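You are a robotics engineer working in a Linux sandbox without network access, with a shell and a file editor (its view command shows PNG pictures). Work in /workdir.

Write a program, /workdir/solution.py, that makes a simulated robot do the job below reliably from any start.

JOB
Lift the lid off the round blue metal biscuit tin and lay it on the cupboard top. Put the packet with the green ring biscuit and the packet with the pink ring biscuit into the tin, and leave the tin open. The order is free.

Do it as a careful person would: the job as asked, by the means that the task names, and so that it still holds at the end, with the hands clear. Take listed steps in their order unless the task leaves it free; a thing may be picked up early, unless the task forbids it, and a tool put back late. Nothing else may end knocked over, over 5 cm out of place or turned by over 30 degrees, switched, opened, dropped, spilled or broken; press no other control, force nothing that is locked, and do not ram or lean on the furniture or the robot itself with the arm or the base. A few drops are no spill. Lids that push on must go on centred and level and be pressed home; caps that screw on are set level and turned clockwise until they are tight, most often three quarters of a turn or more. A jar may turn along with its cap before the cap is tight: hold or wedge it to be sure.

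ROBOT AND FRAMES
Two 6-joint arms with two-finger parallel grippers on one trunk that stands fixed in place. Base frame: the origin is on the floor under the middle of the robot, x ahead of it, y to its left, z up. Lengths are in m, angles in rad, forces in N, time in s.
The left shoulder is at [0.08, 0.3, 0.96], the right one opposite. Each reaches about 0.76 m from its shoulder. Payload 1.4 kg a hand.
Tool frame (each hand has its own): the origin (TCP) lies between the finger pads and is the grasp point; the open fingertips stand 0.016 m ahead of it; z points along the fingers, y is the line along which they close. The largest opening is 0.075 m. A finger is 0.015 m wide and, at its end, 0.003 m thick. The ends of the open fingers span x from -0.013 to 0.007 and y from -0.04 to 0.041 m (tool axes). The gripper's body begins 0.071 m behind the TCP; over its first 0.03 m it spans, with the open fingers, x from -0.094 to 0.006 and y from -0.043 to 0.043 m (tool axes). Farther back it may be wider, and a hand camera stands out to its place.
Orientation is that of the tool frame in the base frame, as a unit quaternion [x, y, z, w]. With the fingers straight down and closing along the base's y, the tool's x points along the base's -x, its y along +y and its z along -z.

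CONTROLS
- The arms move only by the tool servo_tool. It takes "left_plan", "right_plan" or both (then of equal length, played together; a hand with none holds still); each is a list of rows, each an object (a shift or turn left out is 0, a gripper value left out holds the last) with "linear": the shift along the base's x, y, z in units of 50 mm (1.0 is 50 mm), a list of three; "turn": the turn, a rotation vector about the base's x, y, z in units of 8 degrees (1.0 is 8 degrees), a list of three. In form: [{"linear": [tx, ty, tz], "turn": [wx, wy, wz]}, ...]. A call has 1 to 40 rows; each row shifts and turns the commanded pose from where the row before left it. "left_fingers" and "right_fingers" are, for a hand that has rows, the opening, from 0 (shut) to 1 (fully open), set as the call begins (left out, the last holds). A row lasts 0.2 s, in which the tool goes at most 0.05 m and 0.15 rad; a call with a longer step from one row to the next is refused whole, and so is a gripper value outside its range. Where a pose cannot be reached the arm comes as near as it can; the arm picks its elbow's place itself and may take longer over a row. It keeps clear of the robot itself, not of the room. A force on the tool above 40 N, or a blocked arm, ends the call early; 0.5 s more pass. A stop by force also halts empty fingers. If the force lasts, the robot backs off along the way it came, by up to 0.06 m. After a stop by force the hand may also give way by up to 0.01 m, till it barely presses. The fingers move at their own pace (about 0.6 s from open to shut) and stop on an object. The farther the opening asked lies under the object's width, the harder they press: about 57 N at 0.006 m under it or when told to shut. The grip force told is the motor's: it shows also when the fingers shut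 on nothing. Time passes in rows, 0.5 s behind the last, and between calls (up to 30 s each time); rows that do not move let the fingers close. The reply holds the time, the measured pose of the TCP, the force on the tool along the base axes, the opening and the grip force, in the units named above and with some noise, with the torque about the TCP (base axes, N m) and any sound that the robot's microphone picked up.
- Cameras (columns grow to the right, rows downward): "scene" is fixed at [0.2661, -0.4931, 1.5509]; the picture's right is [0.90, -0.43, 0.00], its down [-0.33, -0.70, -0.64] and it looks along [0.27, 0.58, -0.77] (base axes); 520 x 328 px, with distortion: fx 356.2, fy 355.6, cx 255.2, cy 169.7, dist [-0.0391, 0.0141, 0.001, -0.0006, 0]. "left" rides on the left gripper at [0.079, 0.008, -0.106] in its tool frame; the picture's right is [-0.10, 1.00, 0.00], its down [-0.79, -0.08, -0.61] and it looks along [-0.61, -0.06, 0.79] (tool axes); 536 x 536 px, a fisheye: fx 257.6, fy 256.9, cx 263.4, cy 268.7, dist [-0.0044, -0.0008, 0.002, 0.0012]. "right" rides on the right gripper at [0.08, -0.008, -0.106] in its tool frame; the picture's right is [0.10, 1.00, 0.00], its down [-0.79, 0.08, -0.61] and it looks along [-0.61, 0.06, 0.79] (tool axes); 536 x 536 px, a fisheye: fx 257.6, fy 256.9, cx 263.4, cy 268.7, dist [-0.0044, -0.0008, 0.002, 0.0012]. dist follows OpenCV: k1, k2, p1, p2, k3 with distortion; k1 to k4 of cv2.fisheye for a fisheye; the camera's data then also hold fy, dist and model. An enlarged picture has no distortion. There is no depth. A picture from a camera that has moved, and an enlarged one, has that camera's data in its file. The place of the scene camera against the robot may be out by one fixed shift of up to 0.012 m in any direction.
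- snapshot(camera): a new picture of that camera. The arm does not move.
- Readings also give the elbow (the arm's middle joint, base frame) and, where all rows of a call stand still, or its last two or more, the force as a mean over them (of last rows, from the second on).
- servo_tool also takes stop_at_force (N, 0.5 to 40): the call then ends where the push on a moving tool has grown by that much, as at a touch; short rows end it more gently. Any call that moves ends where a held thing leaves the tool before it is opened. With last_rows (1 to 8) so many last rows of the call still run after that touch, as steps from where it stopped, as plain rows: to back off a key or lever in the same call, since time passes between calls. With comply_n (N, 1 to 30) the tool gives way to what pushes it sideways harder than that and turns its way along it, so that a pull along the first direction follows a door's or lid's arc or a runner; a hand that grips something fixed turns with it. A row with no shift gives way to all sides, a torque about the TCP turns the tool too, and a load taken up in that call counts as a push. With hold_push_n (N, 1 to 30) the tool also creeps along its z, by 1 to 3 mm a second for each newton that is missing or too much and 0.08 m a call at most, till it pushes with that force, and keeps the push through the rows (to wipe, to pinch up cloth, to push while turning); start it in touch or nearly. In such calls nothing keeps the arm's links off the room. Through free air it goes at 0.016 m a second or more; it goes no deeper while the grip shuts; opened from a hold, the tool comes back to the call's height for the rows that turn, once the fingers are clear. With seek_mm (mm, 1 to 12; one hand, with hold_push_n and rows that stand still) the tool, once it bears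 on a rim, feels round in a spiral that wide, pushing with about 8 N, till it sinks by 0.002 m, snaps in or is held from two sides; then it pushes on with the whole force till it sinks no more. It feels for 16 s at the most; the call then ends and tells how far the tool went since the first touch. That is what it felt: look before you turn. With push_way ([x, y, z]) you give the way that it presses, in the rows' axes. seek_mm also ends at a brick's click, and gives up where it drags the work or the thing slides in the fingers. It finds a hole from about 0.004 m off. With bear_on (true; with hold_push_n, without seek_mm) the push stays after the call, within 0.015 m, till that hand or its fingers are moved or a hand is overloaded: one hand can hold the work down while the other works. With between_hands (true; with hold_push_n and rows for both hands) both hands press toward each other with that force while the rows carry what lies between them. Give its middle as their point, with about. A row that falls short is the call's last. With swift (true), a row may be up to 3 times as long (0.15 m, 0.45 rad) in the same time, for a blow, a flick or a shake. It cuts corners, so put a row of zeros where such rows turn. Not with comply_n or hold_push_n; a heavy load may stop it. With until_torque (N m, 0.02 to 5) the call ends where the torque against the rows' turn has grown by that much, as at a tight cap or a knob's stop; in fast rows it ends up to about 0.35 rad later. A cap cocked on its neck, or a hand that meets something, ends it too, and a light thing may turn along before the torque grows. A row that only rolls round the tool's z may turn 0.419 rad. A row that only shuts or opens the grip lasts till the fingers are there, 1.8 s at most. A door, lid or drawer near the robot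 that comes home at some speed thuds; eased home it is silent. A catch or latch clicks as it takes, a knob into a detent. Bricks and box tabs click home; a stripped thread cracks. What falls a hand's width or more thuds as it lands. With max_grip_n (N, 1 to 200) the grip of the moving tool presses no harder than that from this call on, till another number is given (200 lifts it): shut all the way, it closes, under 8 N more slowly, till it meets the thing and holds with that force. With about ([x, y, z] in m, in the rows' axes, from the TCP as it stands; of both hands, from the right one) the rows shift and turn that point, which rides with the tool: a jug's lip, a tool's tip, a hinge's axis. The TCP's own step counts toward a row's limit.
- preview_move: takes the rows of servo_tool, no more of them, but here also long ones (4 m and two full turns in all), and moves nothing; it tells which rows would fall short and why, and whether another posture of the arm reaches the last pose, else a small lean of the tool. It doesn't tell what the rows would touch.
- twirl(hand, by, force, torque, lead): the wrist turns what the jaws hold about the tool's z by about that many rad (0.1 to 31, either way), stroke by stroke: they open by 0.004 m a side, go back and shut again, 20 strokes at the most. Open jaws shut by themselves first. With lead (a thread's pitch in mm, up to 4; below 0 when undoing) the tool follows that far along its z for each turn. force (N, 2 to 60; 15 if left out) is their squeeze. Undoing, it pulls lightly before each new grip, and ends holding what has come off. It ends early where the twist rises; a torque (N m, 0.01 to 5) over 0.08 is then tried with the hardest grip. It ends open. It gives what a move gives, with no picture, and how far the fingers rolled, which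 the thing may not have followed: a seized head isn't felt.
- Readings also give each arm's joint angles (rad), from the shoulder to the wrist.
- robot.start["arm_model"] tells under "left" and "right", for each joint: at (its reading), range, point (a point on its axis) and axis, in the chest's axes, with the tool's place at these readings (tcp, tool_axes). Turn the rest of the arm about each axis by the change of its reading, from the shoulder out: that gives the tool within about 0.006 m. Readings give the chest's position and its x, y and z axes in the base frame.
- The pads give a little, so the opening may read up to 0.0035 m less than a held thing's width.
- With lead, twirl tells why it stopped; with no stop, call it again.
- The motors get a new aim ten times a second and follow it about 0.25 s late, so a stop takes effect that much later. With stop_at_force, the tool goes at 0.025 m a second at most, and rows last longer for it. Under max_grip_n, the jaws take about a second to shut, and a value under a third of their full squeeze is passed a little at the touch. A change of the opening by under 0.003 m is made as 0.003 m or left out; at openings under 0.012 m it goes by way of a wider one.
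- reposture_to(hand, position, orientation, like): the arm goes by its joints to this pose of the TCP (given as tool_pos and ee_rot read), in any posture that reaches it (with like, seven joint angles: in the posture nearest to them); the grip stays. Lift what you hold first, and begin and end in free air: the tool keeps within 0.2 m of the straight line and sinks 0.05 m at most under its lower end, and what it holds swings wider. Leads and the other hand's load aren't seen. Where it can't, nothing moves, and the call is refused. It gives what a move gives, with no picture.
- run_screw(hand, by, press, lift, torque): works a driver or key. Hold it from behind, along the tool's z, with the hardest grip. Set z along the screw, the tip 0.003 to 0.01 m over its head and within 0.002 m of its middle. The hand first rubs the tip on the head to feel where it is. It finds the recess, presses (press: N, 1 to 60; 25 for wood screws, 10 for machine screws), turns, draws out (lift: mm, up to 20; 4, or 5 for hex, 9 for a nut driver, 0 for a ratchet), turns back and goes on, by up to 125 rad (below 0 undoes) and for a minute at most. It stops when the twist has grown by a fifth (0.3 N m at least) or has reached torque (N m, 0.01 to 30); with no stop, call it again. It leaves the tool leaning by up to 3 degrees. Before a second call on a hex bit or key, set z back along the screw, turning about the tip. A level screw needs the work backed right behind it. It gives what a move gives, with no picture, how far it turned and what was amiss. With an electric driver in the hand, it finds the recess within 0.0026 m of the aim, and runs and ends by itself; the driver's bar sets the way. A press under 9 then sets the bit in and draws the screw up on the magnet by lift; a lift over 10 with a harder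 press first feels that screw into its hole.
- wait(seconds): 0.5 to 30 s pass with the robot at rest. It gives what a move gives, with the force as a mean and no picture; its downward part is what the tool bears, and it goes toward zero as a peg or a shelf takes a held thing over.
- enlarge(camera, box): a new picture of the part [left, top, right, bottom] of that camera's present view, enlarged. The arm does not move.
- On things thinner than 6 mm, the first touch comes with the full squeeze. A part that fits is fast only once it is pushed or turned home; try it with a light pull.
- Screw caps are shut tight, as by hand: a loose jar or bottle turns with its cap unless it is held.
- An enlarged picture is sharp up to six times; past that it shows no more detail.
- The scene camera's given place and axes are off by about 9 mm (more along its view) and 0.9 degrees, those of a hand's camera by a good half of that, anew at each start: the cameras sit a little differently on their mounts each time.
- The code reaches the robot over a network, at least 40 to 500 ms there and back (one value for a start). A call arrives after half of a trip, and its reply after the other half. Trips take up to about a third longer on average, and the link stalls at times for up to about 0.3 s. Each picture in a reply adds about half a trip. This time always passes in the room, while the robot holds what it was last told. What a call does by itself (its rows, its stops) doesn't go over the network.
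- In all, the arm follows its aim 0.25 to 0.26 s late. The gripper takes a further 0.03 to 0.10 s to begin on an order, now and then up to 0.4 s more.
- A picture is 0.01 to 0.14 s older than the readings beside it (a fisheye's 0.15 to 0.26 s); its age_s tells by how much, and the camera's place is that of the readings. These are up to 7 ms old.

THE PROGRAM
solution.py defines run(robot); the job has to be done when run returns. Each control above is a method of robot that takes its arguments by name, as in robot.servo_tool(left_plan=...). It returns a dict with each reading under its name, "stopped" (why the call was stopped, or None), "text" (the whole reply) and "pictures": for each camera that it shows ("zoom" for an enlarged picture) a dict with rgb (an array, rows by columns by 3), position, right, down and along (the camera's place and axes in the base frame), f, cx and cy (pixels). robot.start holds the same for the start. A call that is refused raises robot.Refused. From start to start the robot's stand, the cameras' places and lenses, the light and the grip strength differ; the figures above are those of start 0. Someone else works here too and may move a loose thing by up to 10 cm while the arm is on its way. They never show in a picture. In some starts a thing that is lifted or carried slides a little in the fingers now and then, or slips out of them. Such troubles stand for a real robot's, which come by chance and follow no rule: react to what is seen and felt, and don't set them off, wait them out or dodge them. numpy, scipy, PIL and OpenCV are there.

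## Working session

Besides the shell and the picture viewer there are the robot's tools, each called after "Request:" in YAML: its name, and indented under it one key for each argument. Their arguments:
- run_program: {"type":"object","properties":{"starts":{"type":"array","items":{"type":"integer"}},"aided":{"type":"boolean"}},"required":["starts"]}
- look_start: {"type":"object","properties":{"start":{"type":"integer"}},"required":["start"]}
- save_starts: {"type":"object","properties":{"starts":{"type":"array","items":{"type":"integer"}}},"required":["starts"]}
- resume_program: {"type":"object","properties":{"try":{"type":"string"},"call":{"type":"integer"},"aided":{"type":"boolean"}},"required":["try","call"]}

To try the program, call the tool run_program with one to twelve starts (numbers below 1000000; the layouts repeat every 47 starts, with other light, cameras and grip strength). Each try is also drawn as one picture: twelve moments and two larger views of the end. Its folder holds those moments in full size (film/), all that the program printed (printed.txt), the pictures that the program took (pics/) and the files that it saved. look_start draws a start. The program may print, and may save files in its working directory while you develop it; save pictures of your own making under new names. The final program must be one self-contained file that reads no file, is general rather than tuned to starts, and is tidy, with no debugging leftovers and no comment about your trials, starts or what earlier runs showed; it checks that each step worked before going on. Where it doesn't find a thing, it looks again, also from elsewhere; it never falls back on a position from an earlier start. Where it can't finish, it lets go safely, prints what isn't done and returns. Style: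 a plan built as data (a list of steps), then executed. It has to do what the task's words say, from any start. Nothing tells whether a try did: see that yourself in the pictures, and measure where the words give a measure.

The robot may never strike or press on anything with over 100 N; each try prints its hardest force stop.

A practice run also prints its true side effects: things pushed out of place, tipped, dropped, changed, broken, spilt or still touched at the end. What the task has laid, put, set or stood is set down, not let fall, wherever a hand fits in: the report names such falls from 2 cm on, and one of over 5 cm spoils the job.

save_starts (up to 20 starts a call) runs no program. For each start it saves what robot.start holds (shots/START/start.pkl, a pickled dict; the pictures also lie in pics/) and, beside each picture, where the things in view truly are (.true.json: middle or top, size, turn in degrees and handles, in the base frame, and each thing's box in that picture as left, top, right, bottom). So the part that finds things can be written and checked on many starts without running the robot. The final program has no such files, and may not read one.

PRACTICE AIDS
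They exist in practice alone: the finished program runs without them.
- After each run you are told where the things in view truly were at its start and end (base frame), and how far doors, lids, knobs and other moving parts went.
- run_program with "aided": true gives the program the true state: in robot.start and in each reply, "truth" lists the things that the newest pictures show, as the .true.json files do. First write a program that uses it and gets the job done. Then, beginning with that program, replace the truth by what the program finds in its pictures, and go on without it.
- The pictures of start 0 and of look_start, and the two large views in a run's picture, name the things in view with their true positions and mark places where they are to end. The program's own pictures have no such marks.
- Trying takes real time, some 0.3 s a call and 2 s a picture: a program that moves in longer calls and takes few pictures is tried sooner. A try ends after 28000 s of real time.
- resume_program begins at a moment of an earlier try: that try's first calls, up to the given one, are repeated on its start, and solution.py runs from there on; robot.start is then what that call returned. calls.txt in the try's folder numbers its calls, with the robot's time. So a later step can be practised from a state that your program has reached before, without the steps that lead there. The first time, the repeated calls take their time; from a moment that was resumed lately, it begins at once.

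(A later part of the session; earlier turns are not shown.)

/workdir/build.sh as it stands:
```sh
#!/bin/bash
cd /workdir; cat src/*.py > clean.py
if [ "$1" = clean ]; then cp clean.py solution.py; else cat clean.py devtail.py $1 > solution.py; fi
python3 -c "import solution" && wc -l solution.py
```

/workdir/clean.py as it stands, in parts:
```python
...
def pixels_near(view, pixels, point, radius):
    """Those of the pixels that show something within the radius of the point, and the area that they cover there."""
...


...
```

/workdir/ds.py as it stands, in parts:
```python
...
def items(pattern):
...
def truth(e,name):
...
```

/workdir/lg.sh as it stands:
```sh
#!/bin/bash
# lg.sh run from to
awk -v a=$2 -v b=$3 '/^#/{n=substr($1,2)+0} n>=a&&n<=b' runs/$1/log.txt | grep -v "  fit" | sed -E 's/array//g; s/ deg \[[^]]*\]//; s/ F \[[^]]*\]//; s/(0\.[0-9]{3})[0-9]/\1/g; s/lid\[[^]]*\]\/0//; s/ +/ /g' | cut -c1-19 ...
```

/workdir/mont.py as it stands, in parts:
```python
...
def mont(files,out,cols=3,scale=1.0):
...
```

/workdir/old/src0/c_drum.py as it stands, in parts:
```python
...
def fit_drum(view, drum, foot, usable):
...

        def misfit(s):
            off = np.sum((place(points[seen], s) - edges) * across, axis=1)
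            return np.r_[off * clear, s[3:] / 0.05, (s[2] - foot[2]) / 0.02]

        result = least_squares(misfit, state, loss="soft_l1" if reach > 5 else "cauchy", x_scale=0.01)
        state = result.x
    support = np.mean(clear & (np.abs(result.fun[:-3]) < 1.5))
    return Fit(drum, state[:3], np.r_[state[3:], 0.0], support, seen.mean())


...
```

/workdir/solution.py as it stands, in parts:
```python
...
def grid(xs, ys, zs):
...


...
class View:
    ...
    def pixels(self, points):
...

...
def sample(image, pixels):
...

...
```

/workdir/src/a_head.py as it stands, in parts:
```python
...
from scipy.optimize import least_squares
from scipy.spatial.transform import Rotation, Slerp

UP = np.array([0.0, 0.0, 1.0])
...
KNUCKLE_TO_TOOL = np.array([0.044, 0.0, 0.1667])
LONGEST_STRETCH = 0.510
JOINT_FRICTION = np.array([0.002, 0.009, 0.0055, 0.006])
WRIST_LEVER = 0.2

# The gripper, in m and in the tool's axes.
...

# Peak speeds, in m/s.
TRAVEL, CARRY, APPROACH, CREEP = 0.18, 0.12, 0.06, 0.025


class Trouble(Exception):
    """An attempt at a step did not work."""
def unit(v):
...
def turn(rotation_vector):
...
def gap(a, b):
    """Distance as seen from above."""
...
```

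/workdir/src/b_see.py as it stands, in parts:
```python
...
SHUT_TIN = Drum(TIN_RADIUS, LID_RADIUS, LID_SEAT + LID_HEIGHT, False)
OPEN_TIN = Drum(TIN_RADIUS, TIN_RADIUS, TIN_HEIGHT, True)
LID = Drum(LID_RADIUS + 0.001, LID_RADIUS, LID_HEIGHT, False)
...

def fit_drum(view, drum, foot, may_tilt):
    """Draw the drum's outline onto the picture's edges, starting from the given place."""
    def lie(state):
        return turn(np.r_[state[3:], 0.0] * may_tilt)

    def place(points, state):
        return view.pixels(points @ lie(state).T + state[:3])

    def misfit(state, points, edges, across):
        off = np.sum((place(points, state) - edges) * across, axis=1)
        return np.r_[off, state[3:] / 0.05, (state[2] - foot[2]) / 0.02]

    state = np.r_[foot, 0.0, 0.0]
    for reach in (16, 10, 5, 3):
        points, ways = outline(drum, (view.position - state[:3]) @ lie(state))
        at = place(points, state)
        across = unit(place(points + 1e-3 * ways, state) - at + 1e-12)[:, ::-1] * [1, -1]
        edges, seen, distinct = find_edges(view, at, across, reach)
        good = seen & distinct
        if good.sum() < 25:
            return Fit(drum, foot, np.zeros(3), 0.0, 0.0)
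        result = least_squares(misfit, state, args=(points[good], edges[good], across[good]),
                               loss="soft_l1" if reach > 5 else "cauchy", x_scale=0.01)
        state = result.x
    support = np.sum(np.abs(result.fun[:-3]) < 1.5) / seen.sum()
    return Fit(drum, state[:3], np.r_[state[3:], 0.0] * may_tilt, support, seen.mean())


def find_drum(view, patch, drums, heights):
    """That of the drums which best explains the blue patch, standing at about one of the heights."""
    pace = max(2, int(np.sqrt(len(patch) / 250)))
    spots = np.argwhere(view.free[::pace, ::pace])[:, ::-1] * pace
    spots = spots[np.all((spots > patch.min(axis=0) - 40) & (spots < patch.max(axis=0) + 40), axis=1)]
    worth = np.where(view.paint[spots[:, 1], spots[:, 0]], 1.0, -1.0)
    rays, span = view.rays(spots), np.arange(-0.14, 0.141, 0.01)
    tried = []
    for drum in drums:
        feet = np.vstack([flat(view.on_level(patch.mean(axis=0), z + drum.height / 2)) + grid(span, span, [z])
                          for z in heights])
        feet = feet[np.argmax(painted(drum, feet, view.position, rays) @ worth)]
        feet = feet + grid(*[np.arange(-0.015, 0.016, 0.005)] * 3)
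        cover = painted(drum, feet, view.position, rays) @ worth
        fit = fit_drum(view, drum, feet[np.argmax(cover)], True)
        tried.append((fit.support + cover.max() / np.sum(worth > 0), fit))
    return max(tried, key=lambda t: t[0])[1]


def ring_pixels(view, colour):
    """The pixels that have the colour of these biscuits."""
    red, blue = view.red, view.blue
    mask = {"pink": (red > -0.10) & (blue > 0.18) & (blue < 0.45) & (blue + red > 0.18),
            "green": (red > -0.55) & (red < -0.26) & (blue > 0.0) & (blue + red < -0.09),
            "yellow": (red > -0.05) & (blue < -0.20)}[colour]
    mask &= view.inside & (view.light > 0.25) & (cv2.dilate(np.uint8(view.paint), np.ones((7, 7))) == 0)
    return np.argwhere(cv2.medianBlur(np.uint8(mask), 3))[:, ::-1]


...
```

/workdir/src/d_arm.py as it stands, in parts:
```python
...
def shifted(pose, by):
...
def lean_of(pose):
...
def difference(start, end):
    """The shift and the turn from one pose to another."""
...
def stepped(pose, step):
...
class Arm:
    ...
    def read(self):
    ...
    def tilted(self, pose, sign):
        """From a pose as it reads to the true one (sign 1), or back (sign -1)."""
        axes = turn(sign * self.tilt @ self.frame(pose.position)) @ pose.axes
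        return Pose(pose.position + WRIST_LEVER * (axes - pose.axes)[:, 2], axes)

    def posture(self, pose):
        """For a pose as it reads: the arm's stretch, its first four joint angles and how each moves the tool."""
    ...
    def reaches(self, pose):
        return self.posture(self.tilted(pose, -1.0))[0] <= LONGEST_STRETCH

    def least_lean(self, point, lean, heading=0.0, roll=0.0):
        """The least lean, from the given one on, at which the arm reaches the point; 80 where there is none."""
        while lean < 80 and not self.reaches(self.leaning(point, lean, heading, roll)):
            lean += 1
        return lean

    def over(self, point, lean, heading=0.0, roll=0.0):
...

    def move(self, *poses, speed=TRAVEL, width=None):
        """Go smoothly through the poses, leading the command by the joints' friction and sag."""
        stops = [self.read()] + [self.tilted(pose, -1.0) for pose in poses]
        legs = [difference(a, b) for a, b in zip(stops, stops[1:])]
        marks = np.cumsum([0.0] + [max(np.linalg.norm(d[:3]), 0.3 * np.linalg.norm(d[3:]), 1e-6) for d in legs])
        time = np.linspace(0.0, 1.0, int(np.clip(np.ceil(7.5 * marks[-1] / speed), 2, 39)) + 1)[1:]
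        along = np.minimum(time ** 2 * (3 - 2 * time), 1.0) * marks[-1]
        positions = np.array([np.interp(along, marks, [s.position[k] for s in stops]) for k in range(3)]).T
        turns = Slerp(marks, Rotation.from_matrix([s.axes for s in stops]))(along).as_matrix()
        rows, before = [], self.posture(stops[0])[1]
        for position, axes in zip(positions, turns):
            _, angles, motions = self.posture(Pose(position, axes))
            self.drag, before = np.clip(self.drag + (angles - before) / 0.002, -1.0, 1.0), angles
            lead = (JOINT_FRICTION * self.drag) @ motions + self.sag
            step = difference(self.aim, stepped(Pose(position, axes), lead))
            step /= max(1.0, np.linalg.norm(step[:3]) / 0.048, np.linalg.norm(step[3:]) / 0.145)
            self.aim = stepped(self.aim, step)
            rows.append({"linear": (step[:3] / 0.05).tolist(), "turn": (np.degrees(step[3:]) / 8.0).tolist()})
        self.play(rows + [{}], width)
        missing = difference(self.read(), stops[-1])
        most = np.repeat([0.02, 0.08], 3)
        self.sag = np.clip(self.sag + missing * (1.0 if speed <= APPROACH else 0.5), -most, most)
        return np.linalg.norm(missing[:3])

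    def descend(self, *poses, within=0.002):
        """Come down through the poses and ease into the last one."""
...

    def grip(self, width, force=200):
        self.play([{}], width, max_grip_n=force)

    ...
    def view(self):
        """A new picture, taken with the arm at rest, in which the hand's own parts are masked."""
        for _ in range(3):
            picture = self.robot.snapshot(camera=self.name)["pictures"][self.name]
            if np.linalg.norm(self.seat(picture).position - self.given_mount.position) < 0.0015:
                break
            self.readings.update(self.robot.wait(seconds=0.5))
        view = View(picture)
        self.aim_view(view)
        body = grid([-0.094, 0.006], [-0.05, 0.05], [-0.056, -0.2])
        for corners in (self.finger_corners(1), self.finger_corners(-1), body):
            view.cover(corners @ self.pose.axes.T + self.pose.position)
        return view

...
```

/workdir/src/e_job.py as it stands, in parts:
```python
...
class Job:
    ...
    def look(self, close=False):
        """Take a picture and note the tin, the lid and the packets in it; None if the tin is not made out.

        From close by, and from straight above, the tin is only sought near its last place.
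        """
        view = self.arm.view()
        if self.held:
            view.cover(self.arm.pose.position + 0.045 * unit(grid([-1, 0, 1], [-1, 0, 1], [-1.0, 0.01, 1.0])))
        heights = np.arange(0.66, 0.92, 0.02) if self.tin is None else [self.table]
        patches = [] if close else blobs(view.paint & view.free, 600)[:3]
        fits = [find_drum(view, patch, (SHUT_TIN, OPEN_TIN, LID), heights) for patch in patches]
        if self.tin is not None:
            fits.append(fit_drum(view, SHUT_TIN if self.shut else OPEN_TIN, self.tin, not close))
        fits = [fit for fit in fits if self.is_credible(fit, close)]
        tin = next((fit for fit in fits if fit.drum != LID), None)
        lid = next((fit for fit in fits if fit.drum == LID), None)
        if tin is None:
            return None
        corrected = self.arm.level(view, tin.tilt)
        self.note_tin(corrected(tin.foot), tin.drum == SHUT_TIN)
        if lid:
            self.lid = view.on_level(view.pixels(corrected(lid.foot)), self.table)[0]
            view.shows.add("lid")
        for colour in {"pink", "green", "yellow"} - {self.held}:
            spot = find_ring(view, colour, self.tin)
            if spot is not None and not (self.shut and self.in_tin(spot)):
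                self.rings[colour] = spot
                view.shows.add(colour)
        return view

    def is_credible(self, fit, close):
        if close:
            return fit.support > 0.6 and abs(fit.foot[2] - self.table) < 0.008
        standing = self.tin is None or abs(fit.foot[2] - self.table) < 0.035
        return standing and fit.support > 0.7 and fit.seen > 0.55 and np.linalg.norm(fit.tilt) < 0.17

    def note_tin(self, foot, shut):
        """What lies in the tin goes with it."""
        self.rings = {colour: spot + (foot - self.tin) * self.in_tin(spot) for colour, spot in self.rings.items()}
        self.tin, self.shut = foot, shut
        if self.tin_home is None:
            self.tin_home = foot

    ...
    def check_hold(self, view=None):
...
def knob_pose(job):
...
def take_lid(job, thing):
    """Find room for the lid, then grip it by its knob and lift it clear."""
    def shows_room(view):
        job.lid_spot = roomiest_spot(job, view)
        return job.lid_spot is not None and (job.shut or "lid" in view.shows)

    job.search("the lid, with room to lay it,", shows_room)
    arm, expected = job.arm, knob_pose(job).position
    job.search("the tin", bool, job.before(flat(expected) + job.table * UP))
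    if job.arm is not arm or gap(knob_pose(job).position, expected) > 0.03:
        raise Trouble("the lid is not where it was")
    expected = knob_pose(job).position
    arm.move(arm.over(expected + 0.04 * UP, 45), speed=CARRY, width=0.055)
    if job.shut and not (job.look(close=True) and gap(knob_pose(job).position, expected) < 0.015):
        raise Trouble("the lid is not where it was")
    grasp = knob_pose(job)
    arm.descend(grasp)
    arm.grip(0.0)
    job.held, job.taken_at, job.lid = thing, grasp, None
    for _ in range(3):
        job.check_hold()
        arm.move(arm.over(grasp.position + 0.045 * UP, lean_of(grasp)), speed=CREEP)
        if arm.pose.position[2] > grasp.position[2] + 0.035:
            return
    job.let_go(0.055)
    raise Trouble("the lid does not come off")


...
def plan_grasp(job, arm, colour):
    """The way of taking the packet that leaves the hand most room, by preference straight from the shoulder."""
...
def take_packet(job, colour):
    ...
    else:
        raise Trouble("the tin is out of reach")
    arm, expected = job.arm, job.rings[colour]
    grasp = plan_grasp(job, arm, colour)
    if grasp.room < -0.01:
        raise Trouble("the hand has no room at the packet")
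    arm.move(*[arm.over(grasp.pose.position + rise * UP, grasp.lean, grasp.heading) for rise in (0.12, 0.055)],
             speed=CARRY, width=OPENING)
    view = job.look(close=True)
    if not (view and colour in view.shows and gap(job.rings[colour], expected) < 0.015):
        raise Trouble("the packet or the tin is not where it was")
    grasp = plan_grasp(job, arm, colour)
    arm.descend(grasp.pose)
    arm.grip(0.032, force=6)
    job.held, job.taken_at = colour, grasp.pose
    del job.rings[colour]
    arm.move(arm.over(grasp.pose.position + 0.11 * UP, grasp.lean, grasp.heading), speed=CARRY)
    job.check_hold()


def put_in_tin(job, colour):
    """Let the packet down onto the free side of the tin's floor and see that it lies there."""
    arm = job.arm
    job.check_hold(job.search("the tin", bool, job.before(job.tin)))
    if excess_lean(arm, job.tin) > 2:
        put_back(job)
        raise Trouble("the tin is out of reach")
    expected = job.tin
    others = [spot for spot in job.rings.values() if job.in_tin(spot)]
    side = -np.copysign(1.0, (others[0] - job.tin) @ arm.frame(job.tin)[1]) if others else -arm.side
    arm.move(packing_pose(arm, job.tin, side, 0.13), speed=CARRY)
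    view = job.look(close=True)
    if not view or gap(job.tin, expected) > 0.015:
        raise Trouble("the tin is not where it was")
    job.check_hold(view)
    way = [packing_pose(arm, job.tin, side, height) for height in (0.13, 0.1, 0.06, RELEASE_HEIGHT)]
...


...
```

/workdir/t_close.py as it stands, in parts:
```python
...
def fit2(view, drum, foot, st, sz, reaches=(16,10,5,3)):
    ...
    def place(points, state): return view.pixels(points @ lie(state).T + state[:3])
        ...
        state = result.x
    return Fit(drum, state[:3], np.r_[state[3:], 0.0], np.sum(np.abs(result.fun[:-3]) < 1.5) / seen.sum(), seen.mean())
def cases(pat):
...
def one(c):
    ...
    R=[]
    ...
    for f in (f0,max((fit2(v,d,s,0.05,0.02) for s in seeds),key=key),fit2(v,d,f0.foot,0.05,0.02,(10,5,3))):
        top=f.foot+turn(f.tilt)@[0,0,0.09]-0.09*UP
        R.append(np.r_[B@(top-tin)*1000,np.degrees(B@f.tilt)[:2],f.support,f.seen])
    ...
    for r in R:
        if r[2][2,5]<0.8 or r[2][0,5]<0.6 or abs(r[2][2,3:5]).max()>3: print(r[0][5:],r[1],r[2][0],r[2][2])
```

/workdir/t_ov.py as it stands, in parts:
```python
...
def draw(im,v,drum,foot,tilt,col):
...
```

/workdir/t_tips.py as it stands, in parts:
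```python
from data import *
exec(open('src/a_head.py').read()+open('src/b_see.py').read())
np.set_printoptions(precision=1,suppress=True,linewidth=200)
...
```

```bash
cd /workdir && python3 - <<'E'
s=open('src/b_see.py').read()
s=s.replace('''def fit_drum(view, drum, foot, may_tilt):
    """Draw the drum's outline onto the picture's edges, starting from the given place."""
    def lie(state):
        return turn(np.r_[state[3:], 0.0] * may_tilt)
''','''def fit_drum(view, drum, foot, uprightness=5.0):
    """Draw the drum's outline onto the picture's edges, starting from the given place."""
    def lie(state):
        return turn(np.r_[state[3:], 0.0])
''')
s=s.replace("return np.r_[off, state[3:] / 0.05, (state[2] - foot[2]) / 0.02]",
 "# The pull toward upright is spread over many small terms, which the robust loss does not discount.\n        return np.r_[off, np.tile(uprightness * np.r_[state[3:], 2.5 * (state[2] - foot[2])], 16)]")
s=s.replace("np.abs(result.fun[:-3])","np.abs(result.fun[:good.sum()])").replace("np.r_[state[3:], 0.0] * may_tilt, support","np.r_[state[3:], 0.0], support")
s=s.replace("feet[np.argmax(cover)], True)","feet[np.argmax(cover)])")
s=s.replace('''def ring_pixels(''','''def follow_drum(view, drum, foot, uprightness):
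    """The best fit of a drum that is expected at about this place."""
    across = unit(np.cross(UP, foot - view.position))
    fits = [fit_drum(view, drum, foot + aside * across, uprightness) for aside in (0.0, -0.01, 0.01, -0.02, 0.02)]
    return max(fits, key=lambda fit: fit.support * min(fit.seen, 0.5))


def ring_pixels(''')
open('src/b_see.py','w').write(s)

s=open('src/a_head.py').read()
s=s.replace("LONGEST_STRETCH = 0.510\n","EASY_STRETCH, LONGEST_STRETCH = 0.498, 0.510\n").replace("WRIST_LEVER = 0.2\n","DROOP_LEVER = 0.29\n")
open('src/a_head.py','w').write(s)

s=open('src/d_arm.py').read()
s=s.replace("pose.position + WRIST_LEVER * (axes - pose.axes)[:, 2], axes)","pose.position + DROOP_LEVER * (axes - pose.axes)[2, 2] * UP, axes)")
s=s.replace('''        return self.posture(self.tilted(pose, -1.0))[0] <= LONGEST_STRETCH
''','''        """The arm is only stretched to the full where the hand leans far already."""
        return self.posture(self.tilted(pose, -1.0))[0] <= np.interp(lean_of(pose), (48, 55), (EASY_STRETCH, LONGEST_STRETCH))
''')
s=s.replace("            lean += 1\n","            lean += 0.5\n")
a=s.index("        legs = [difference(a, b)"); b=s.index("            step /= max(1.0")
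s=s[:a]+'''        rows, before = [], self.posture(stops[0])[1]
        for pose in self.timed(stops, speed):
            _, angles, motions = self.posture(pose)
            self.drag, before = np.clip(self.drag + (angles - before) / 0.002, -1.0, 1.0), angles
            step = difference(self.aim, stepped(pose, (JOINT_FRICTION * self.drag) @ motions + self.sag))
'''+s[b:]
s=s.replace('''    def move(self, *poses''','''    def timed(self, stops, speed):
        """One pose a row along the stops, eased at both ends.

        With the elbow nearly straight the hand strays from the readings in quick moves, so it goes slowly there.
        """
        def at(share):
            leg = min(int(share), len(stops) - 2)
            return stepped(stops[leg], (share - leg) * difference(stops[leg], stops[leg + 1]))

        shares = np.linspace(0, len(stops) - 1, 12 * len(stops) - 11)
        poses = [at(share) for share in shares]
        steps = np.array([difference(start, end) for start, end in zip(poses, poses[1:])])
        straightness = [1.0 / max(self.posture(pose)[1][2], 0.3) for pose in poses]
        times = np.cumsum(np.max([np.linalg.norm(steps[:, :3], axis=1) / speed + 1e-6,
                                  0.3 * np.linalg.norm(steps[:, 3:], axis=1) / speed,
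                                  1.5 * np.abs(np.diff(straightness))], axis=0))
        part = np.linspace(0.0, 1.0, int(np.clip(np.ceil(1.5 * times[-1] / ROW_TIME), 2, 39)) + 1)[1:]
        return [at(share) for share in np.interp(part ** 2 * (3 - 2 * part) * times[-1], np.r_[0.0, times], shares)]

    def move(self, *poses''')
s=s.replace('''    def grip(self, width''','''    def rest(self, seconds):
        self.readings.update(self.robot.wait(seconds=seconds))

    def grip(self, width''').replace("self.readings.update(self.robot.wait(seconds=0.5))","self.rest(0.5)")
open('src/d_arm.py','w').write(s)
s=open('src/a_head.py').read()
s=s.replace("import Rotation, Slerp","import Rotation").replace("# Peak speeds, in m/s.\n","# Peak speeds, in m/s, and the time of one row of a move, in s.\n").replace("0.06, 0.025\n","0.06, 0.025\nROW_TIME = 0.2\n")
open('src/a_head.py','w').write(s)

s=open('src/e_job.py').read()
s=s.replace('''        if self.tin is not None:
            fits.append(fit_drum(view, SHUT_TIN if self.shut else OPEN_TIN, self.tin, not close))
        fits = [fit for fit in fits if self.is_credible(fit, close)]
        tin = next((fit for fit in fits if fit.drum != LID), None)
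        lid = next((fit for fit in fits if fit.drum == LID), None)
        if tin is None:
            return None
''','''        tin = next((fit for fit in fits if fit.drum != LID and self.is_credible(fit)), None)
        lid = next((fit for fit in fits if fit.drum == LID and self.is_credible(fit)), None)
        if tin is None and self.tin is not None:
            tin = follow_drum(view, SHUT_TIN if self.shut else OPEN_TIN, self.tin, 60.0 if close else 5.0)
        if tin is None or not self.is_credible(tin, close):
            return None
''')
a=s.index("    def is_credible"); b=s.index("    def note_tin")
s=s[:a]+'''    def look_closely(self):
        for _ in range(2):
            view = self.look(close=True)
            if view:
                return view
            self.arm.rest(1.0)
        raise Trouble("the tin is not where it was")

    def is_credible(self, fit, close=False):
        standing = self.tin is None or abs(fit.foot[2] - self.table) < (0.01 if close else 0.04)
        upright = np.linalg.norm(fit.tilt) < (0.05 if close else 0.2)
        return standing and upright and fit.support > 0.7 and fit.seen > (0.35 if close else 0.55)

'''+s[b:]
s=s.replace('''    expected = knob_pose(job).position
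    arm.move(arm.over(expected + 0.04 * UP, 45), speed=CARRY, width=0.055)
    if job.shut and not (job.look(close=True) and gap(knob_pose(job).position, expected) < 0.015):
        raise Trouble("the lid is not where it was")
    grasp = knob_pose(job)
    arm.descend(grasp)
''','''    arm.move(arm.over(knob_pose(job).position + 0.04 * UP, 45), speed=CARRY, width=0.055)
    if job.shut:
        job.look_closely()
    grasp = knob_pose(job)
    arm.descend(shifted(grasp, 0.025 * UP), grasp)
''')
s=s.replace('''    view = job.look(close=True)
    if not (view and colour in view.shows and gap(job.rings[colour], expected) < 0.015):
        raise Trouble("the packet or the tin is not where it was")
    grasp = plan_grasp(job, arm, colour)
    arm.descend(grasp.pose)
''','''    if colour not in job.look_closely().shows or gap(job.rings[colour], expected) > 0.025:
        raise Trouble("the packet is not where it was")
    grasp = plan_grasp(job, arm, colour)
    arm.descend(shifted(grasp.pose, 0.02 * UP), grasp.pose)
''')
s=s.replace('''    view = job.look(close=True)
    if not view or gap(job.tin, expected) > 0.015:
        raise Trouble("the tin is not where it was")
    job.check_hold(view)
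''','''    job.check_hold(job.look_closely())
''').replace('''    expected = job.tin
    others''','''    others''')
open('src/e_job.py','w').write(s)
s=open('t_close.py').read()
a=s.index("    seeds=["); b=s.index("        top=f.foot")
s=s[:a]+"    for f in (follow_drum(v,d,tin,60.),follow_drum(v,d,tin,150.),follow_drum(v,d,tin,25.)):\n"+s[b:]
s=s.replace("if r[2][2,5]<0.8 or r[2][0,5]<0.6 or abs(r[2][2,3:5]).max()>3: print(r[0][5:],r[1],r[2][0],r[2][2])","if (r[2][0,5]<0.8 or abs(r[2][0,3:5]).max()>2) and not any(k in r[0] for k in ('9_start19','9_start22')): print(r[0][5:],r[1],r[2][0])")
open('t_close.py','w').write(s)
E
./build.sh; time python3 t_close.py '01[4589]_*'
```

```text
1044 solution.py
take_lid 43
  v 0 mean [ 0.72  1.96  3.23  0.13 -0.5   0.83  0.66] sd [2.33 7.7  3.59 0.49 0.47] sup<.6/.8/.9 [4, 4, 20]
  v 1 mean [ 1.04  2.02  3.28  0.11 -0.25  0.81  0.66] sd [2.78 7.98 3.6  0.37 0.24] sup<.6/.8/.9 [6, 7, 25]
  v 2 mean [ 0.68  1.97  3.31  0.12 -0.62  0.84  0.66] sd [2.32 7.63 3.91 0.54 0.52] sup<.6/.8/.9 [4, 4, 18]
take_packet 69
  v 0 mean [-1.47  0.73  0.94  0.04  0.36  0.93  0.65] sd [6.99 5.87 3.09 0.7  1.22] sup<.6/.8/.9 [6, 6, 7]
  v 1 mean [-0.94 -0.16  1.16 -0.03  0.14  0.94  0.65] sd [7.07 8.43 2.99 0.25 0.56] sup<.6/.8/.9 [5, 5, 8]
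  v 2 mean [-0.63  1.07  0.46 -0.02  0.41  0.94  0.65] sd [7.14 6.2  3.57 0.66 1.31] sup<.6/.8/.9 [6, 6, 6]
put_in_tin 72
  v 0 mean [ 1.31 -1.62  2.18  0.01 -0.11  0.84  0.64] sd [3.26 7.42 2.99 0.46 0.84] sup<.6/.8/.9 [11, 11, 18]
  v 1 mean [ 2.37 -2.25  1.82 -0.04  0.05  0.82  0.64] sd [7.66 9.27 2.31 0.27 0.15] sup<.6/.8/.9 [11, 11, 19]
  v 2 mean [ 0.82 -2.2   2.11 -0.   -0.06  0.85  0.64] sd [3.56 8.34 3.39 0.8  0.94] sup<.6/.8/.9 [11, 11, 18]
015_start1/pics/037_left.png take_packet [-20.81  13.31   5.65  -0.3    1.02   0.53   0.64]
018_start6/pics/045_right.png take_packet [-35.08  -9.04   7.54   0.4    1.21   0.26   0.78]
019_start17/pics/036_left.png take_packet [-8.   25.33  2.5  -1.21  3.72  0.59  0.6 ]
019_start18/pics/043_right.png take_packet [-19.73   6.44   2.95   2.84   6.82   0.3    0.76]
019_start18/pics/068_right.png take_packet [-0.19 -2.85 -6.95  3.77  1.58  0.85  0.49]
019_start20/pics/037_left.png take_packet [-20.64  31.5    0.97  -2.69   5.68   0.41   0.79]
019_start24/pics/011_left.png take_lid [ 6.05 -3.08 15.22 -0.05 -2.28  0.91  0.75]
019_start25/pics/011_left.png take_lid [ 3.83 -9.2  10.73 -0.06 -0.12  0.18  0.73]
real	0m36.639s
user	1m10.:00s
sys	0m0.410s
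```

```bash
cd /workdir && python3 - <<'E'
from t_ov import *
ims=[]
for e,tin,shut in cases('019_start18'):
    if '068' in e['file']:
        v=view(e)
        for u in (60,100,150):
            im=np.array(Image.open(e['file']).convert('RGB')); f=follow_drum(v,OPEN_TIN,tin,u); print(f.foot-tin,np.degrees(f.tilt),f.support,f.seen)
            draw(im,v,OPEN_TIN,f.foot,f.tilt,(255,255,0)); ims.append(im[:400])
mont(ims,'/tmp/m.png',3,.8)
E
./lg.sh 019_start27 54 66 | cut -c1-150
```

```text
[-0.004  0.002 -0.007] [3.074 2.702 0.   ] 0.8478260869565217 0.4919786096256685
[-0.005  0.001  0.   ] [ 0.161 -0.004  0.   ] 0.9021739130434783 0.4919786096256685
[-0.005  0.001  0.   ] [ 0.077 -0.003  0.   ] 0.8804347826086957 0.4919786096256685
#60 t112 r put_in_tin/descend to [0.659 0.027 0.840] lean 51 err [2.3 1.1 2.2] w 0.030
#61 t114 r put_in_tin/descend to [0.659 0.027 0.832] lean 51 err [-0.6 -0. -0.5] w 0.030
#62 grip (0.068,) {} w 0.067 0.0 at [0.659 0.026 0.831]
#63 t118 r put_in_tin to [0.659 0.027 0.933] lean 56 err [-2.6 -1.1 -7.2] w 0.067
#64 t121 r put_in_tin/find_packet/search to [ 0.584 -0.033 1.0635] lean 50 err [1.8 1.3 2.2] w 0.067
 pic 065_right bisc[0.67, 0.003, 0.842]/0 samp[0.57, 0.13, 0.809]/0 samp[0.666, 0.023, 0.815]/None 
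 LOOK {} ok tin [0.677 0.002 0.802] open tilt [ 0.6 -0.5 0. ] lid [0.718 0.288 0.802] {'green': ([0.581, 0.134]), 'pink': ([0.676, 0.025])}
#66 t123 r sight_packet/find_packet/search to [0.553 0.019 0.982] lean 39 err [-0.3 -3.1 4.8] w 0.067
 pic 067_right bisc[0.67, 0.003, 0.842]/0 samp[0.57, 0.13, 0.809]/0 samp[0.666, 0.023, 0.815]/None 
 LOOK {} ok tin [0.673 0.007 0.802] open tilt [ 0.8 -0.5 0. ] lid [0.71 0.293 0.802] {'green': ([0.574, 0.137]), 'pink': ([0.674, 0.029])}
```

View /tmp/m.png

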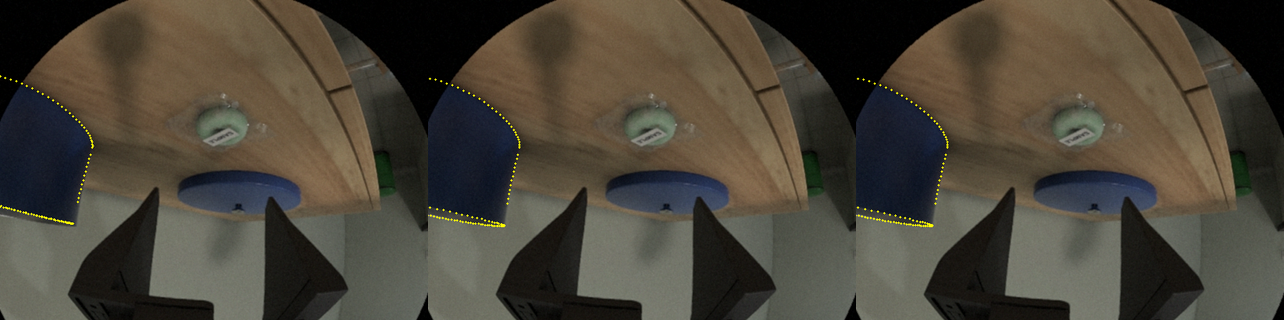

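```bash
cd /workdir && ./lg.sh 019_start27 68 80 | cut -c1-150; python3 - <<'E'
from ds import *
from mont import mont
L=[e for e in items('019_start27') if 68<e['n']<82]
mont([np.array(Image.open(e['file']).convert('RGB'))[100:400,100:436] for e in L],'/tmp/m.png',5,1)
A=[]
for e in items('01[4589]_*'):
    if 'calib' in e['who']: continue
    P=truth(e,'samp'); held=any(p[2]>0.86 for p in P)
    if not held and e['tool'][0][2]>1.0: continue
    v=view(e); p,R=e['tool']
    a=[S.pixels_near(v,S.ring_pixels(v,c),p+0.008*R[:,2],0.03)[1]*1e4 for c in ('pink','green')]
    A.append((held,*a))
    if (held and max(a)<2.5) or (not held and max(a)>0.6): print(e['file'],e['who'],held,np.round(a,1))
E
```

```text
#68 t128 r take_packet to [0.570 0.134 0.874] lean 49 err [2.3 1.4 5. ] w 0.074
 pic 069_right bisc[0.67, 0.003, 0.842]/0 samp[0.57, 0.13, 0.809]/0 samp[0.666, 0.023, 0.815]/None 
 LOOK {'close': True} ok tin [0.667 0.010 0.806] open tilt [ 0.8 -0.5 0. ] lid [0.71 0.293 0.802] {'green': ([0.57 , 0.142])}
#70 t132 r take_packet/descend to [0.565 0.139 0.831] lean 49 err [2.8 0.1 3.8] w 0.074
#71 t133 r take_packet/descend to [0.565 0.139 0.823] lean 49 err [ 0.5 -0.1 -0.9] w 0.074
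#72 grip (0.032,) {'force': 6} w 0.030 0.4 at [0.565 0.140 0.822]
#73 t140 r take_packet to [0.565 0.139 0.933] lean 55 err [ -2.9 0.6 -11.6] w 0.030
 pic 074_right bisc[0.67, 0.003, 0.842]/0 samp[0.568, 0.132, 0.914]/None samp[0.666, 0.023, 0.815]/None 
#75 t142 r recover/get_clear/rise to [0.562 0.138 0.956] lean 54 err [-2.9 2.6 -2. ] w 0.030
 pic 076_right bisc[0.67, 0.003, 0.842]/0 samp[0.561, 0.135, 0.947]/None samp[0.666, 0.023, 0.815]/None 
#77 t146 r put_in_tin/search to [ 0.547 -0.050 0.986] lean 42 err [-1.2 -0.7 -2.3] w 0.030
 pic 078_right bisc[0.67, 0.003, 0.842]/0 samp[0.547, -0.055, 0.98]/None samp[0.666, 0.023, 0.815]/None 
 LOOK {} ok tin [0.677 0.002 0.801] open tilt [ 0.8 -0.5 0. ] lid [0.712 0.286 0.801] {'yellow': ([ 0.599 , -0.176])}
#79 t150 r put_in_tin to [ 0.681 -0.018 0.931] lean 56 err [-0.2 1.5 4.6] w 0.030
 pic 080_right bisc[0.67, 0.003, 0.842]/0 samp[0.682, -0.021, 0.933]/None samp[0.666, 0.023, 0.815]/None 
 LOOK {'close': True} ok tin [0.675 0.009 0.803] open tilt [ 0.8 -0.5 0. ] lid [0.712 0.286 0.801] {'pink': ([0.675 , 0.037])}
runs/015_start1/pics/072_right.png put_in_tin/look True [2.4 0. ]
runs/015_start12/pics/080_right.png put_in_tin/look True [0.  2.3]
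runs/018_start2/pics/075_left.png put_in_tin/look True [0.  2.5]
runs/018_start6/pics/083_right.png take_packet/check_hold/still_holds True [0.  2.4]
runs/019_start18/pics/055_right.png put_in_tin/look True [2.4 0. ]
runs/019_start25/pics/056_left.png put_in_tin/look True [2.1 0. ]
runs/019_start25/pics/063_left.png put_in_tin/look True [2.  0.1]
runs/019_start27/pics/095_right.png take_packet/check_hold/still_holds True [0.  0.5]
runs/019_start27/pics/097_right.png recover/still_holds True [0.  1.6]
runs/019_start27/pics/102_right.png put_in_tin/look True [0. 2.]
```

View /tmp/m.png

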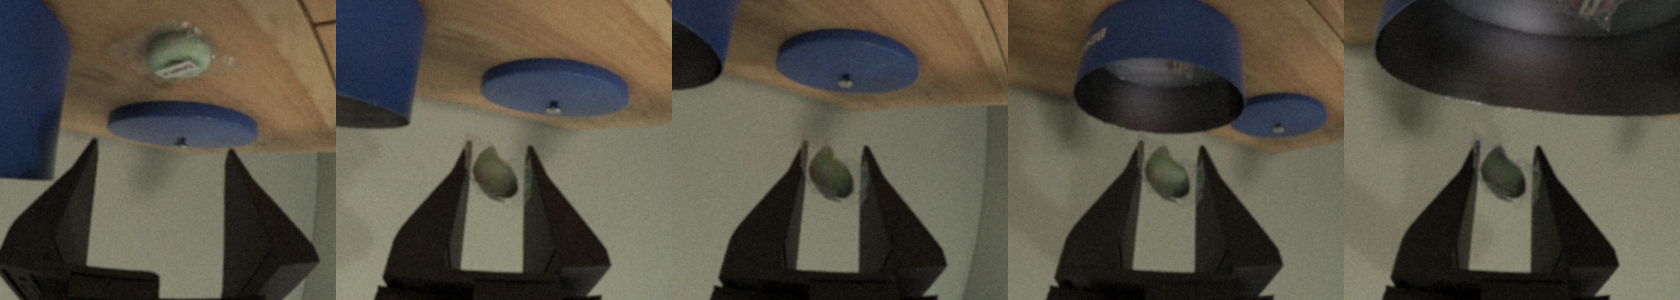

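```bash
cd /workdir && python3 - <<'E'
from ds import *
import cv2
A=[]
for e in items('01[4589]_*'):
    if 'calib' in e['who'] or abs(e['tool'][1][2,1])>0.3 or e['tool'][0][2]<0.9 or 'lid' in e['who']: continue
    held=e['width']<0.04
    v=view(e); p,R=e['tool']
    pts=p+S.grid([0.0],np.linspace(-0.011,0.011,12),np.linspace(-0.025,0.025,20))@R.T
    px=v.pixels(pts)
    L=np.log(cv2.GaussianBlur(v.light,(0,0),1.2)+0.05)
    g=np.hypot(*np.gradient(L))
    A.append((held,np.percentile(S.sample(g,px),90),e['file'],e['who']))
for h in (True,False):
    B=sorted([a for a in A if a[0]==h],key=lambda a:a[1],reverse=not h)
    print(h,len(B),np.percentile([b[1] for b in B],[0,5,50,95,100]))
    for b in B[:4]: print('  ',round(b[1],3),b[2:])
E
grep -n "max_grip_n\|def grip\|\.grip(" aided_v1.py runs/00[89]_start6/solution.py runs/01[01]_start6/solution.py | cut -c1-170 | head -20
```

```text
True 198 [0.058 0.074 0.098 0.136 0.182]
   0.058 ('runs/019_start17/pics/051_left.png', 'search/look')
   0.058 ('runs/019_start20/pics/051_left.png', 'search/look')
   0.06 ('runs/019_start27/pics/065_right.png', 'take_packet/check_hold/still_holds')
   0.066 ('runs/019_start22/pics/081_left.png', 'put_in_tin/look')
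False 278 [0.002 0.003 0.009 0.085 0.129]
   0.129 ('runs/018_start6/pics/042_right.png', 'search/look')
   0.123 ('runs/015_start6/pics/042_right.png', 'search/look')
   0.118 ('runs/019_start20/pics/040_left.png', 'search/look')
   0.103 ('runs/019_start21/pics/042_right.png', 'search/look')
aided_v1.py:26:    def grip(s,h,v,n=1,**kw):
aided_v1.py:75:    d.grip(h,0,2)
aided_v1.py:79:    d.grip(h,0,1,max_grip_n=10)
aided_v1.py:81:    d.grip(h,0.7,2); d.rel(h,[0,0,0.13]); see(h)
aided_v1.py:89:        d.grip(h,0.032/0.075,1,max_grip_n=6); see(h)
aided_v1.py:96:        d.grip(h,0.8,2)
runs/008_start6/solution.py:26:    def grip(s,h,v,n=1,**kw):
runs/008_start6/solution.py:48:    d.grip(h,0.6,2); d.snap(h)
runs/009_start6/solution.py:26:    def grip(s,h,v,n=1,**kw):
runs/009_start6/solution.py:53:    d.grip(h,0,2,max_grip_n=6); zl()
runs/009_start6/solution.py:54:    d.grip(h,0,2,max_grip_n=15); 
runs/010_start6/solution.py:26:    def grip(s,h,v,n=1,**kw):
runs/010_start6/solution.py:51:        d.grip(h,w/0.075,1,max_grip_n=6)
runs/010_start6/solution.py:56:        d.grip(h,w/0.075,1,max_grip_n=6)
runs/010_start6/solution.py:60:    d.grip(h,1,1); zl()
runs/011_start6/solution.py:26:    def grip(s,h,v,n=1,**kw):
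runs/011_start6/solution.py:49:    d.grip(h,0.033/0.075,1,max_grip_n=6)
runs/011_start6/solution.py:55:    d.grip(h,1,1); zl()
```

```bash
cd /workdir && sed -n 46,60p runs/010_start6/solution.py | cut -c1-150; cut -c1-150 runs/010_start6/printed.txt | grep -i grip | head -12; cut -c1-150 runs/009_start6/printed.txt | grep -i grip | head; python3 mont.py /tmp/m.png 6 0.5 $(ls runs/009_start6/pics/*zoom*.png | head -6) $(ls runs/010_start6/pics/*zoom*.png | head -12)
```

```text
    p=np.array([0.557,0.08,0.85]); R=ori(h,p,30,da=23.9)
    d.go(h,p,R,step=0.015); zl()
    d.rel(h,[0,0,-0.03],step=0.004)
    zl()
    for w in (0.055,0.045,0.04,0.035):
        d.grip(h,w/0.075,1,max_grip_n=6)
    zl()
    d.rel(h,[0,0,0.04],step=0.005); zl()
    d.rel(h,[0,0,-0.04],step=0.005)
    for w in (0.03,0.025):
        d.grip(h,w/0.075,1,max_grip_n=6)
    zl()
    d.rel(h,[0,0,0.04],step=0.005); zl(); d.zoom(p,0.07)
    d.rel(h,[0,0,-0.04],step=0.005)
    d.grip(h,1,1); zl()
grip 74.0 [0.5589, 0.0808, 0.8202] F [1.6, -1.3, 1.8] w 0.053 0.4 q [0.449, 0.908, 0.0, 1.185, 0.572, 1.789, 0.403] {}
grip 75.8 [0.5584, 0.0803, 0.8202] F [0.3, -0.2, 1.1] w 0.0441 0.4 q [0.452, 0.908, 0.0, 1.185, 0.572, 1.792, 0.403] {}
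grip 82.0 [0.5579, 0.0803, 0.8199] F [-0.1, -0.1, 1.9] w 0.0402 0.6 q [0.452, 0.908, 0.0, 1.187, 0.572, 1.792, 0.403] {}
grip 84.2 [0.5581, 0.0804, 0.8198] F [0.9, -0.9, 2.1] w 0.0335 0.6 q [0.45, 0.908, 0.0, 1.187, 0.572, 1.792, 0.403] {}
grip 92.2 [0.557, 0.081, 0.8198] F [-6.0, 3.6, 1.6] w 0.0296 0.8 q [0.45, 0.908, 0.0, 1.187, 0.578, 1.792, 0.403] {}
grip 94.3 [0.5584, 0.0803, 0.8197] F [1.5, -1.1, 1.5] w 0.023 0.3 q [0.45, 0.908, 0.0, 1.189, 0.567, 1.792, 0.403] {}
grip 104.3 [0.559, 0.0838, 0.8213] F [-0.2, 1.2, 1.5] w 0.0749 0.1 q [0.449, 0.908, 0.0, 1.182, 0.579, 1.801, 0.401] {}
grip 89.1 [0.5732, 0.0769, 0.8196] F [-1.0, -0.8, 3.7] w 0.0066 5.1 q [0.41, 0.86, 0.0, 1.323, 0.333, 1.574, 0.005] {}
grip 91.8 [0.5734, 0.0773, 0.8196] F [-3.3, 0.3, 2.6] w 0.0039 17.4 q [0.41, 0.86, 0.0, 1.323, 0.335, 1.574, 0.005] {}
```

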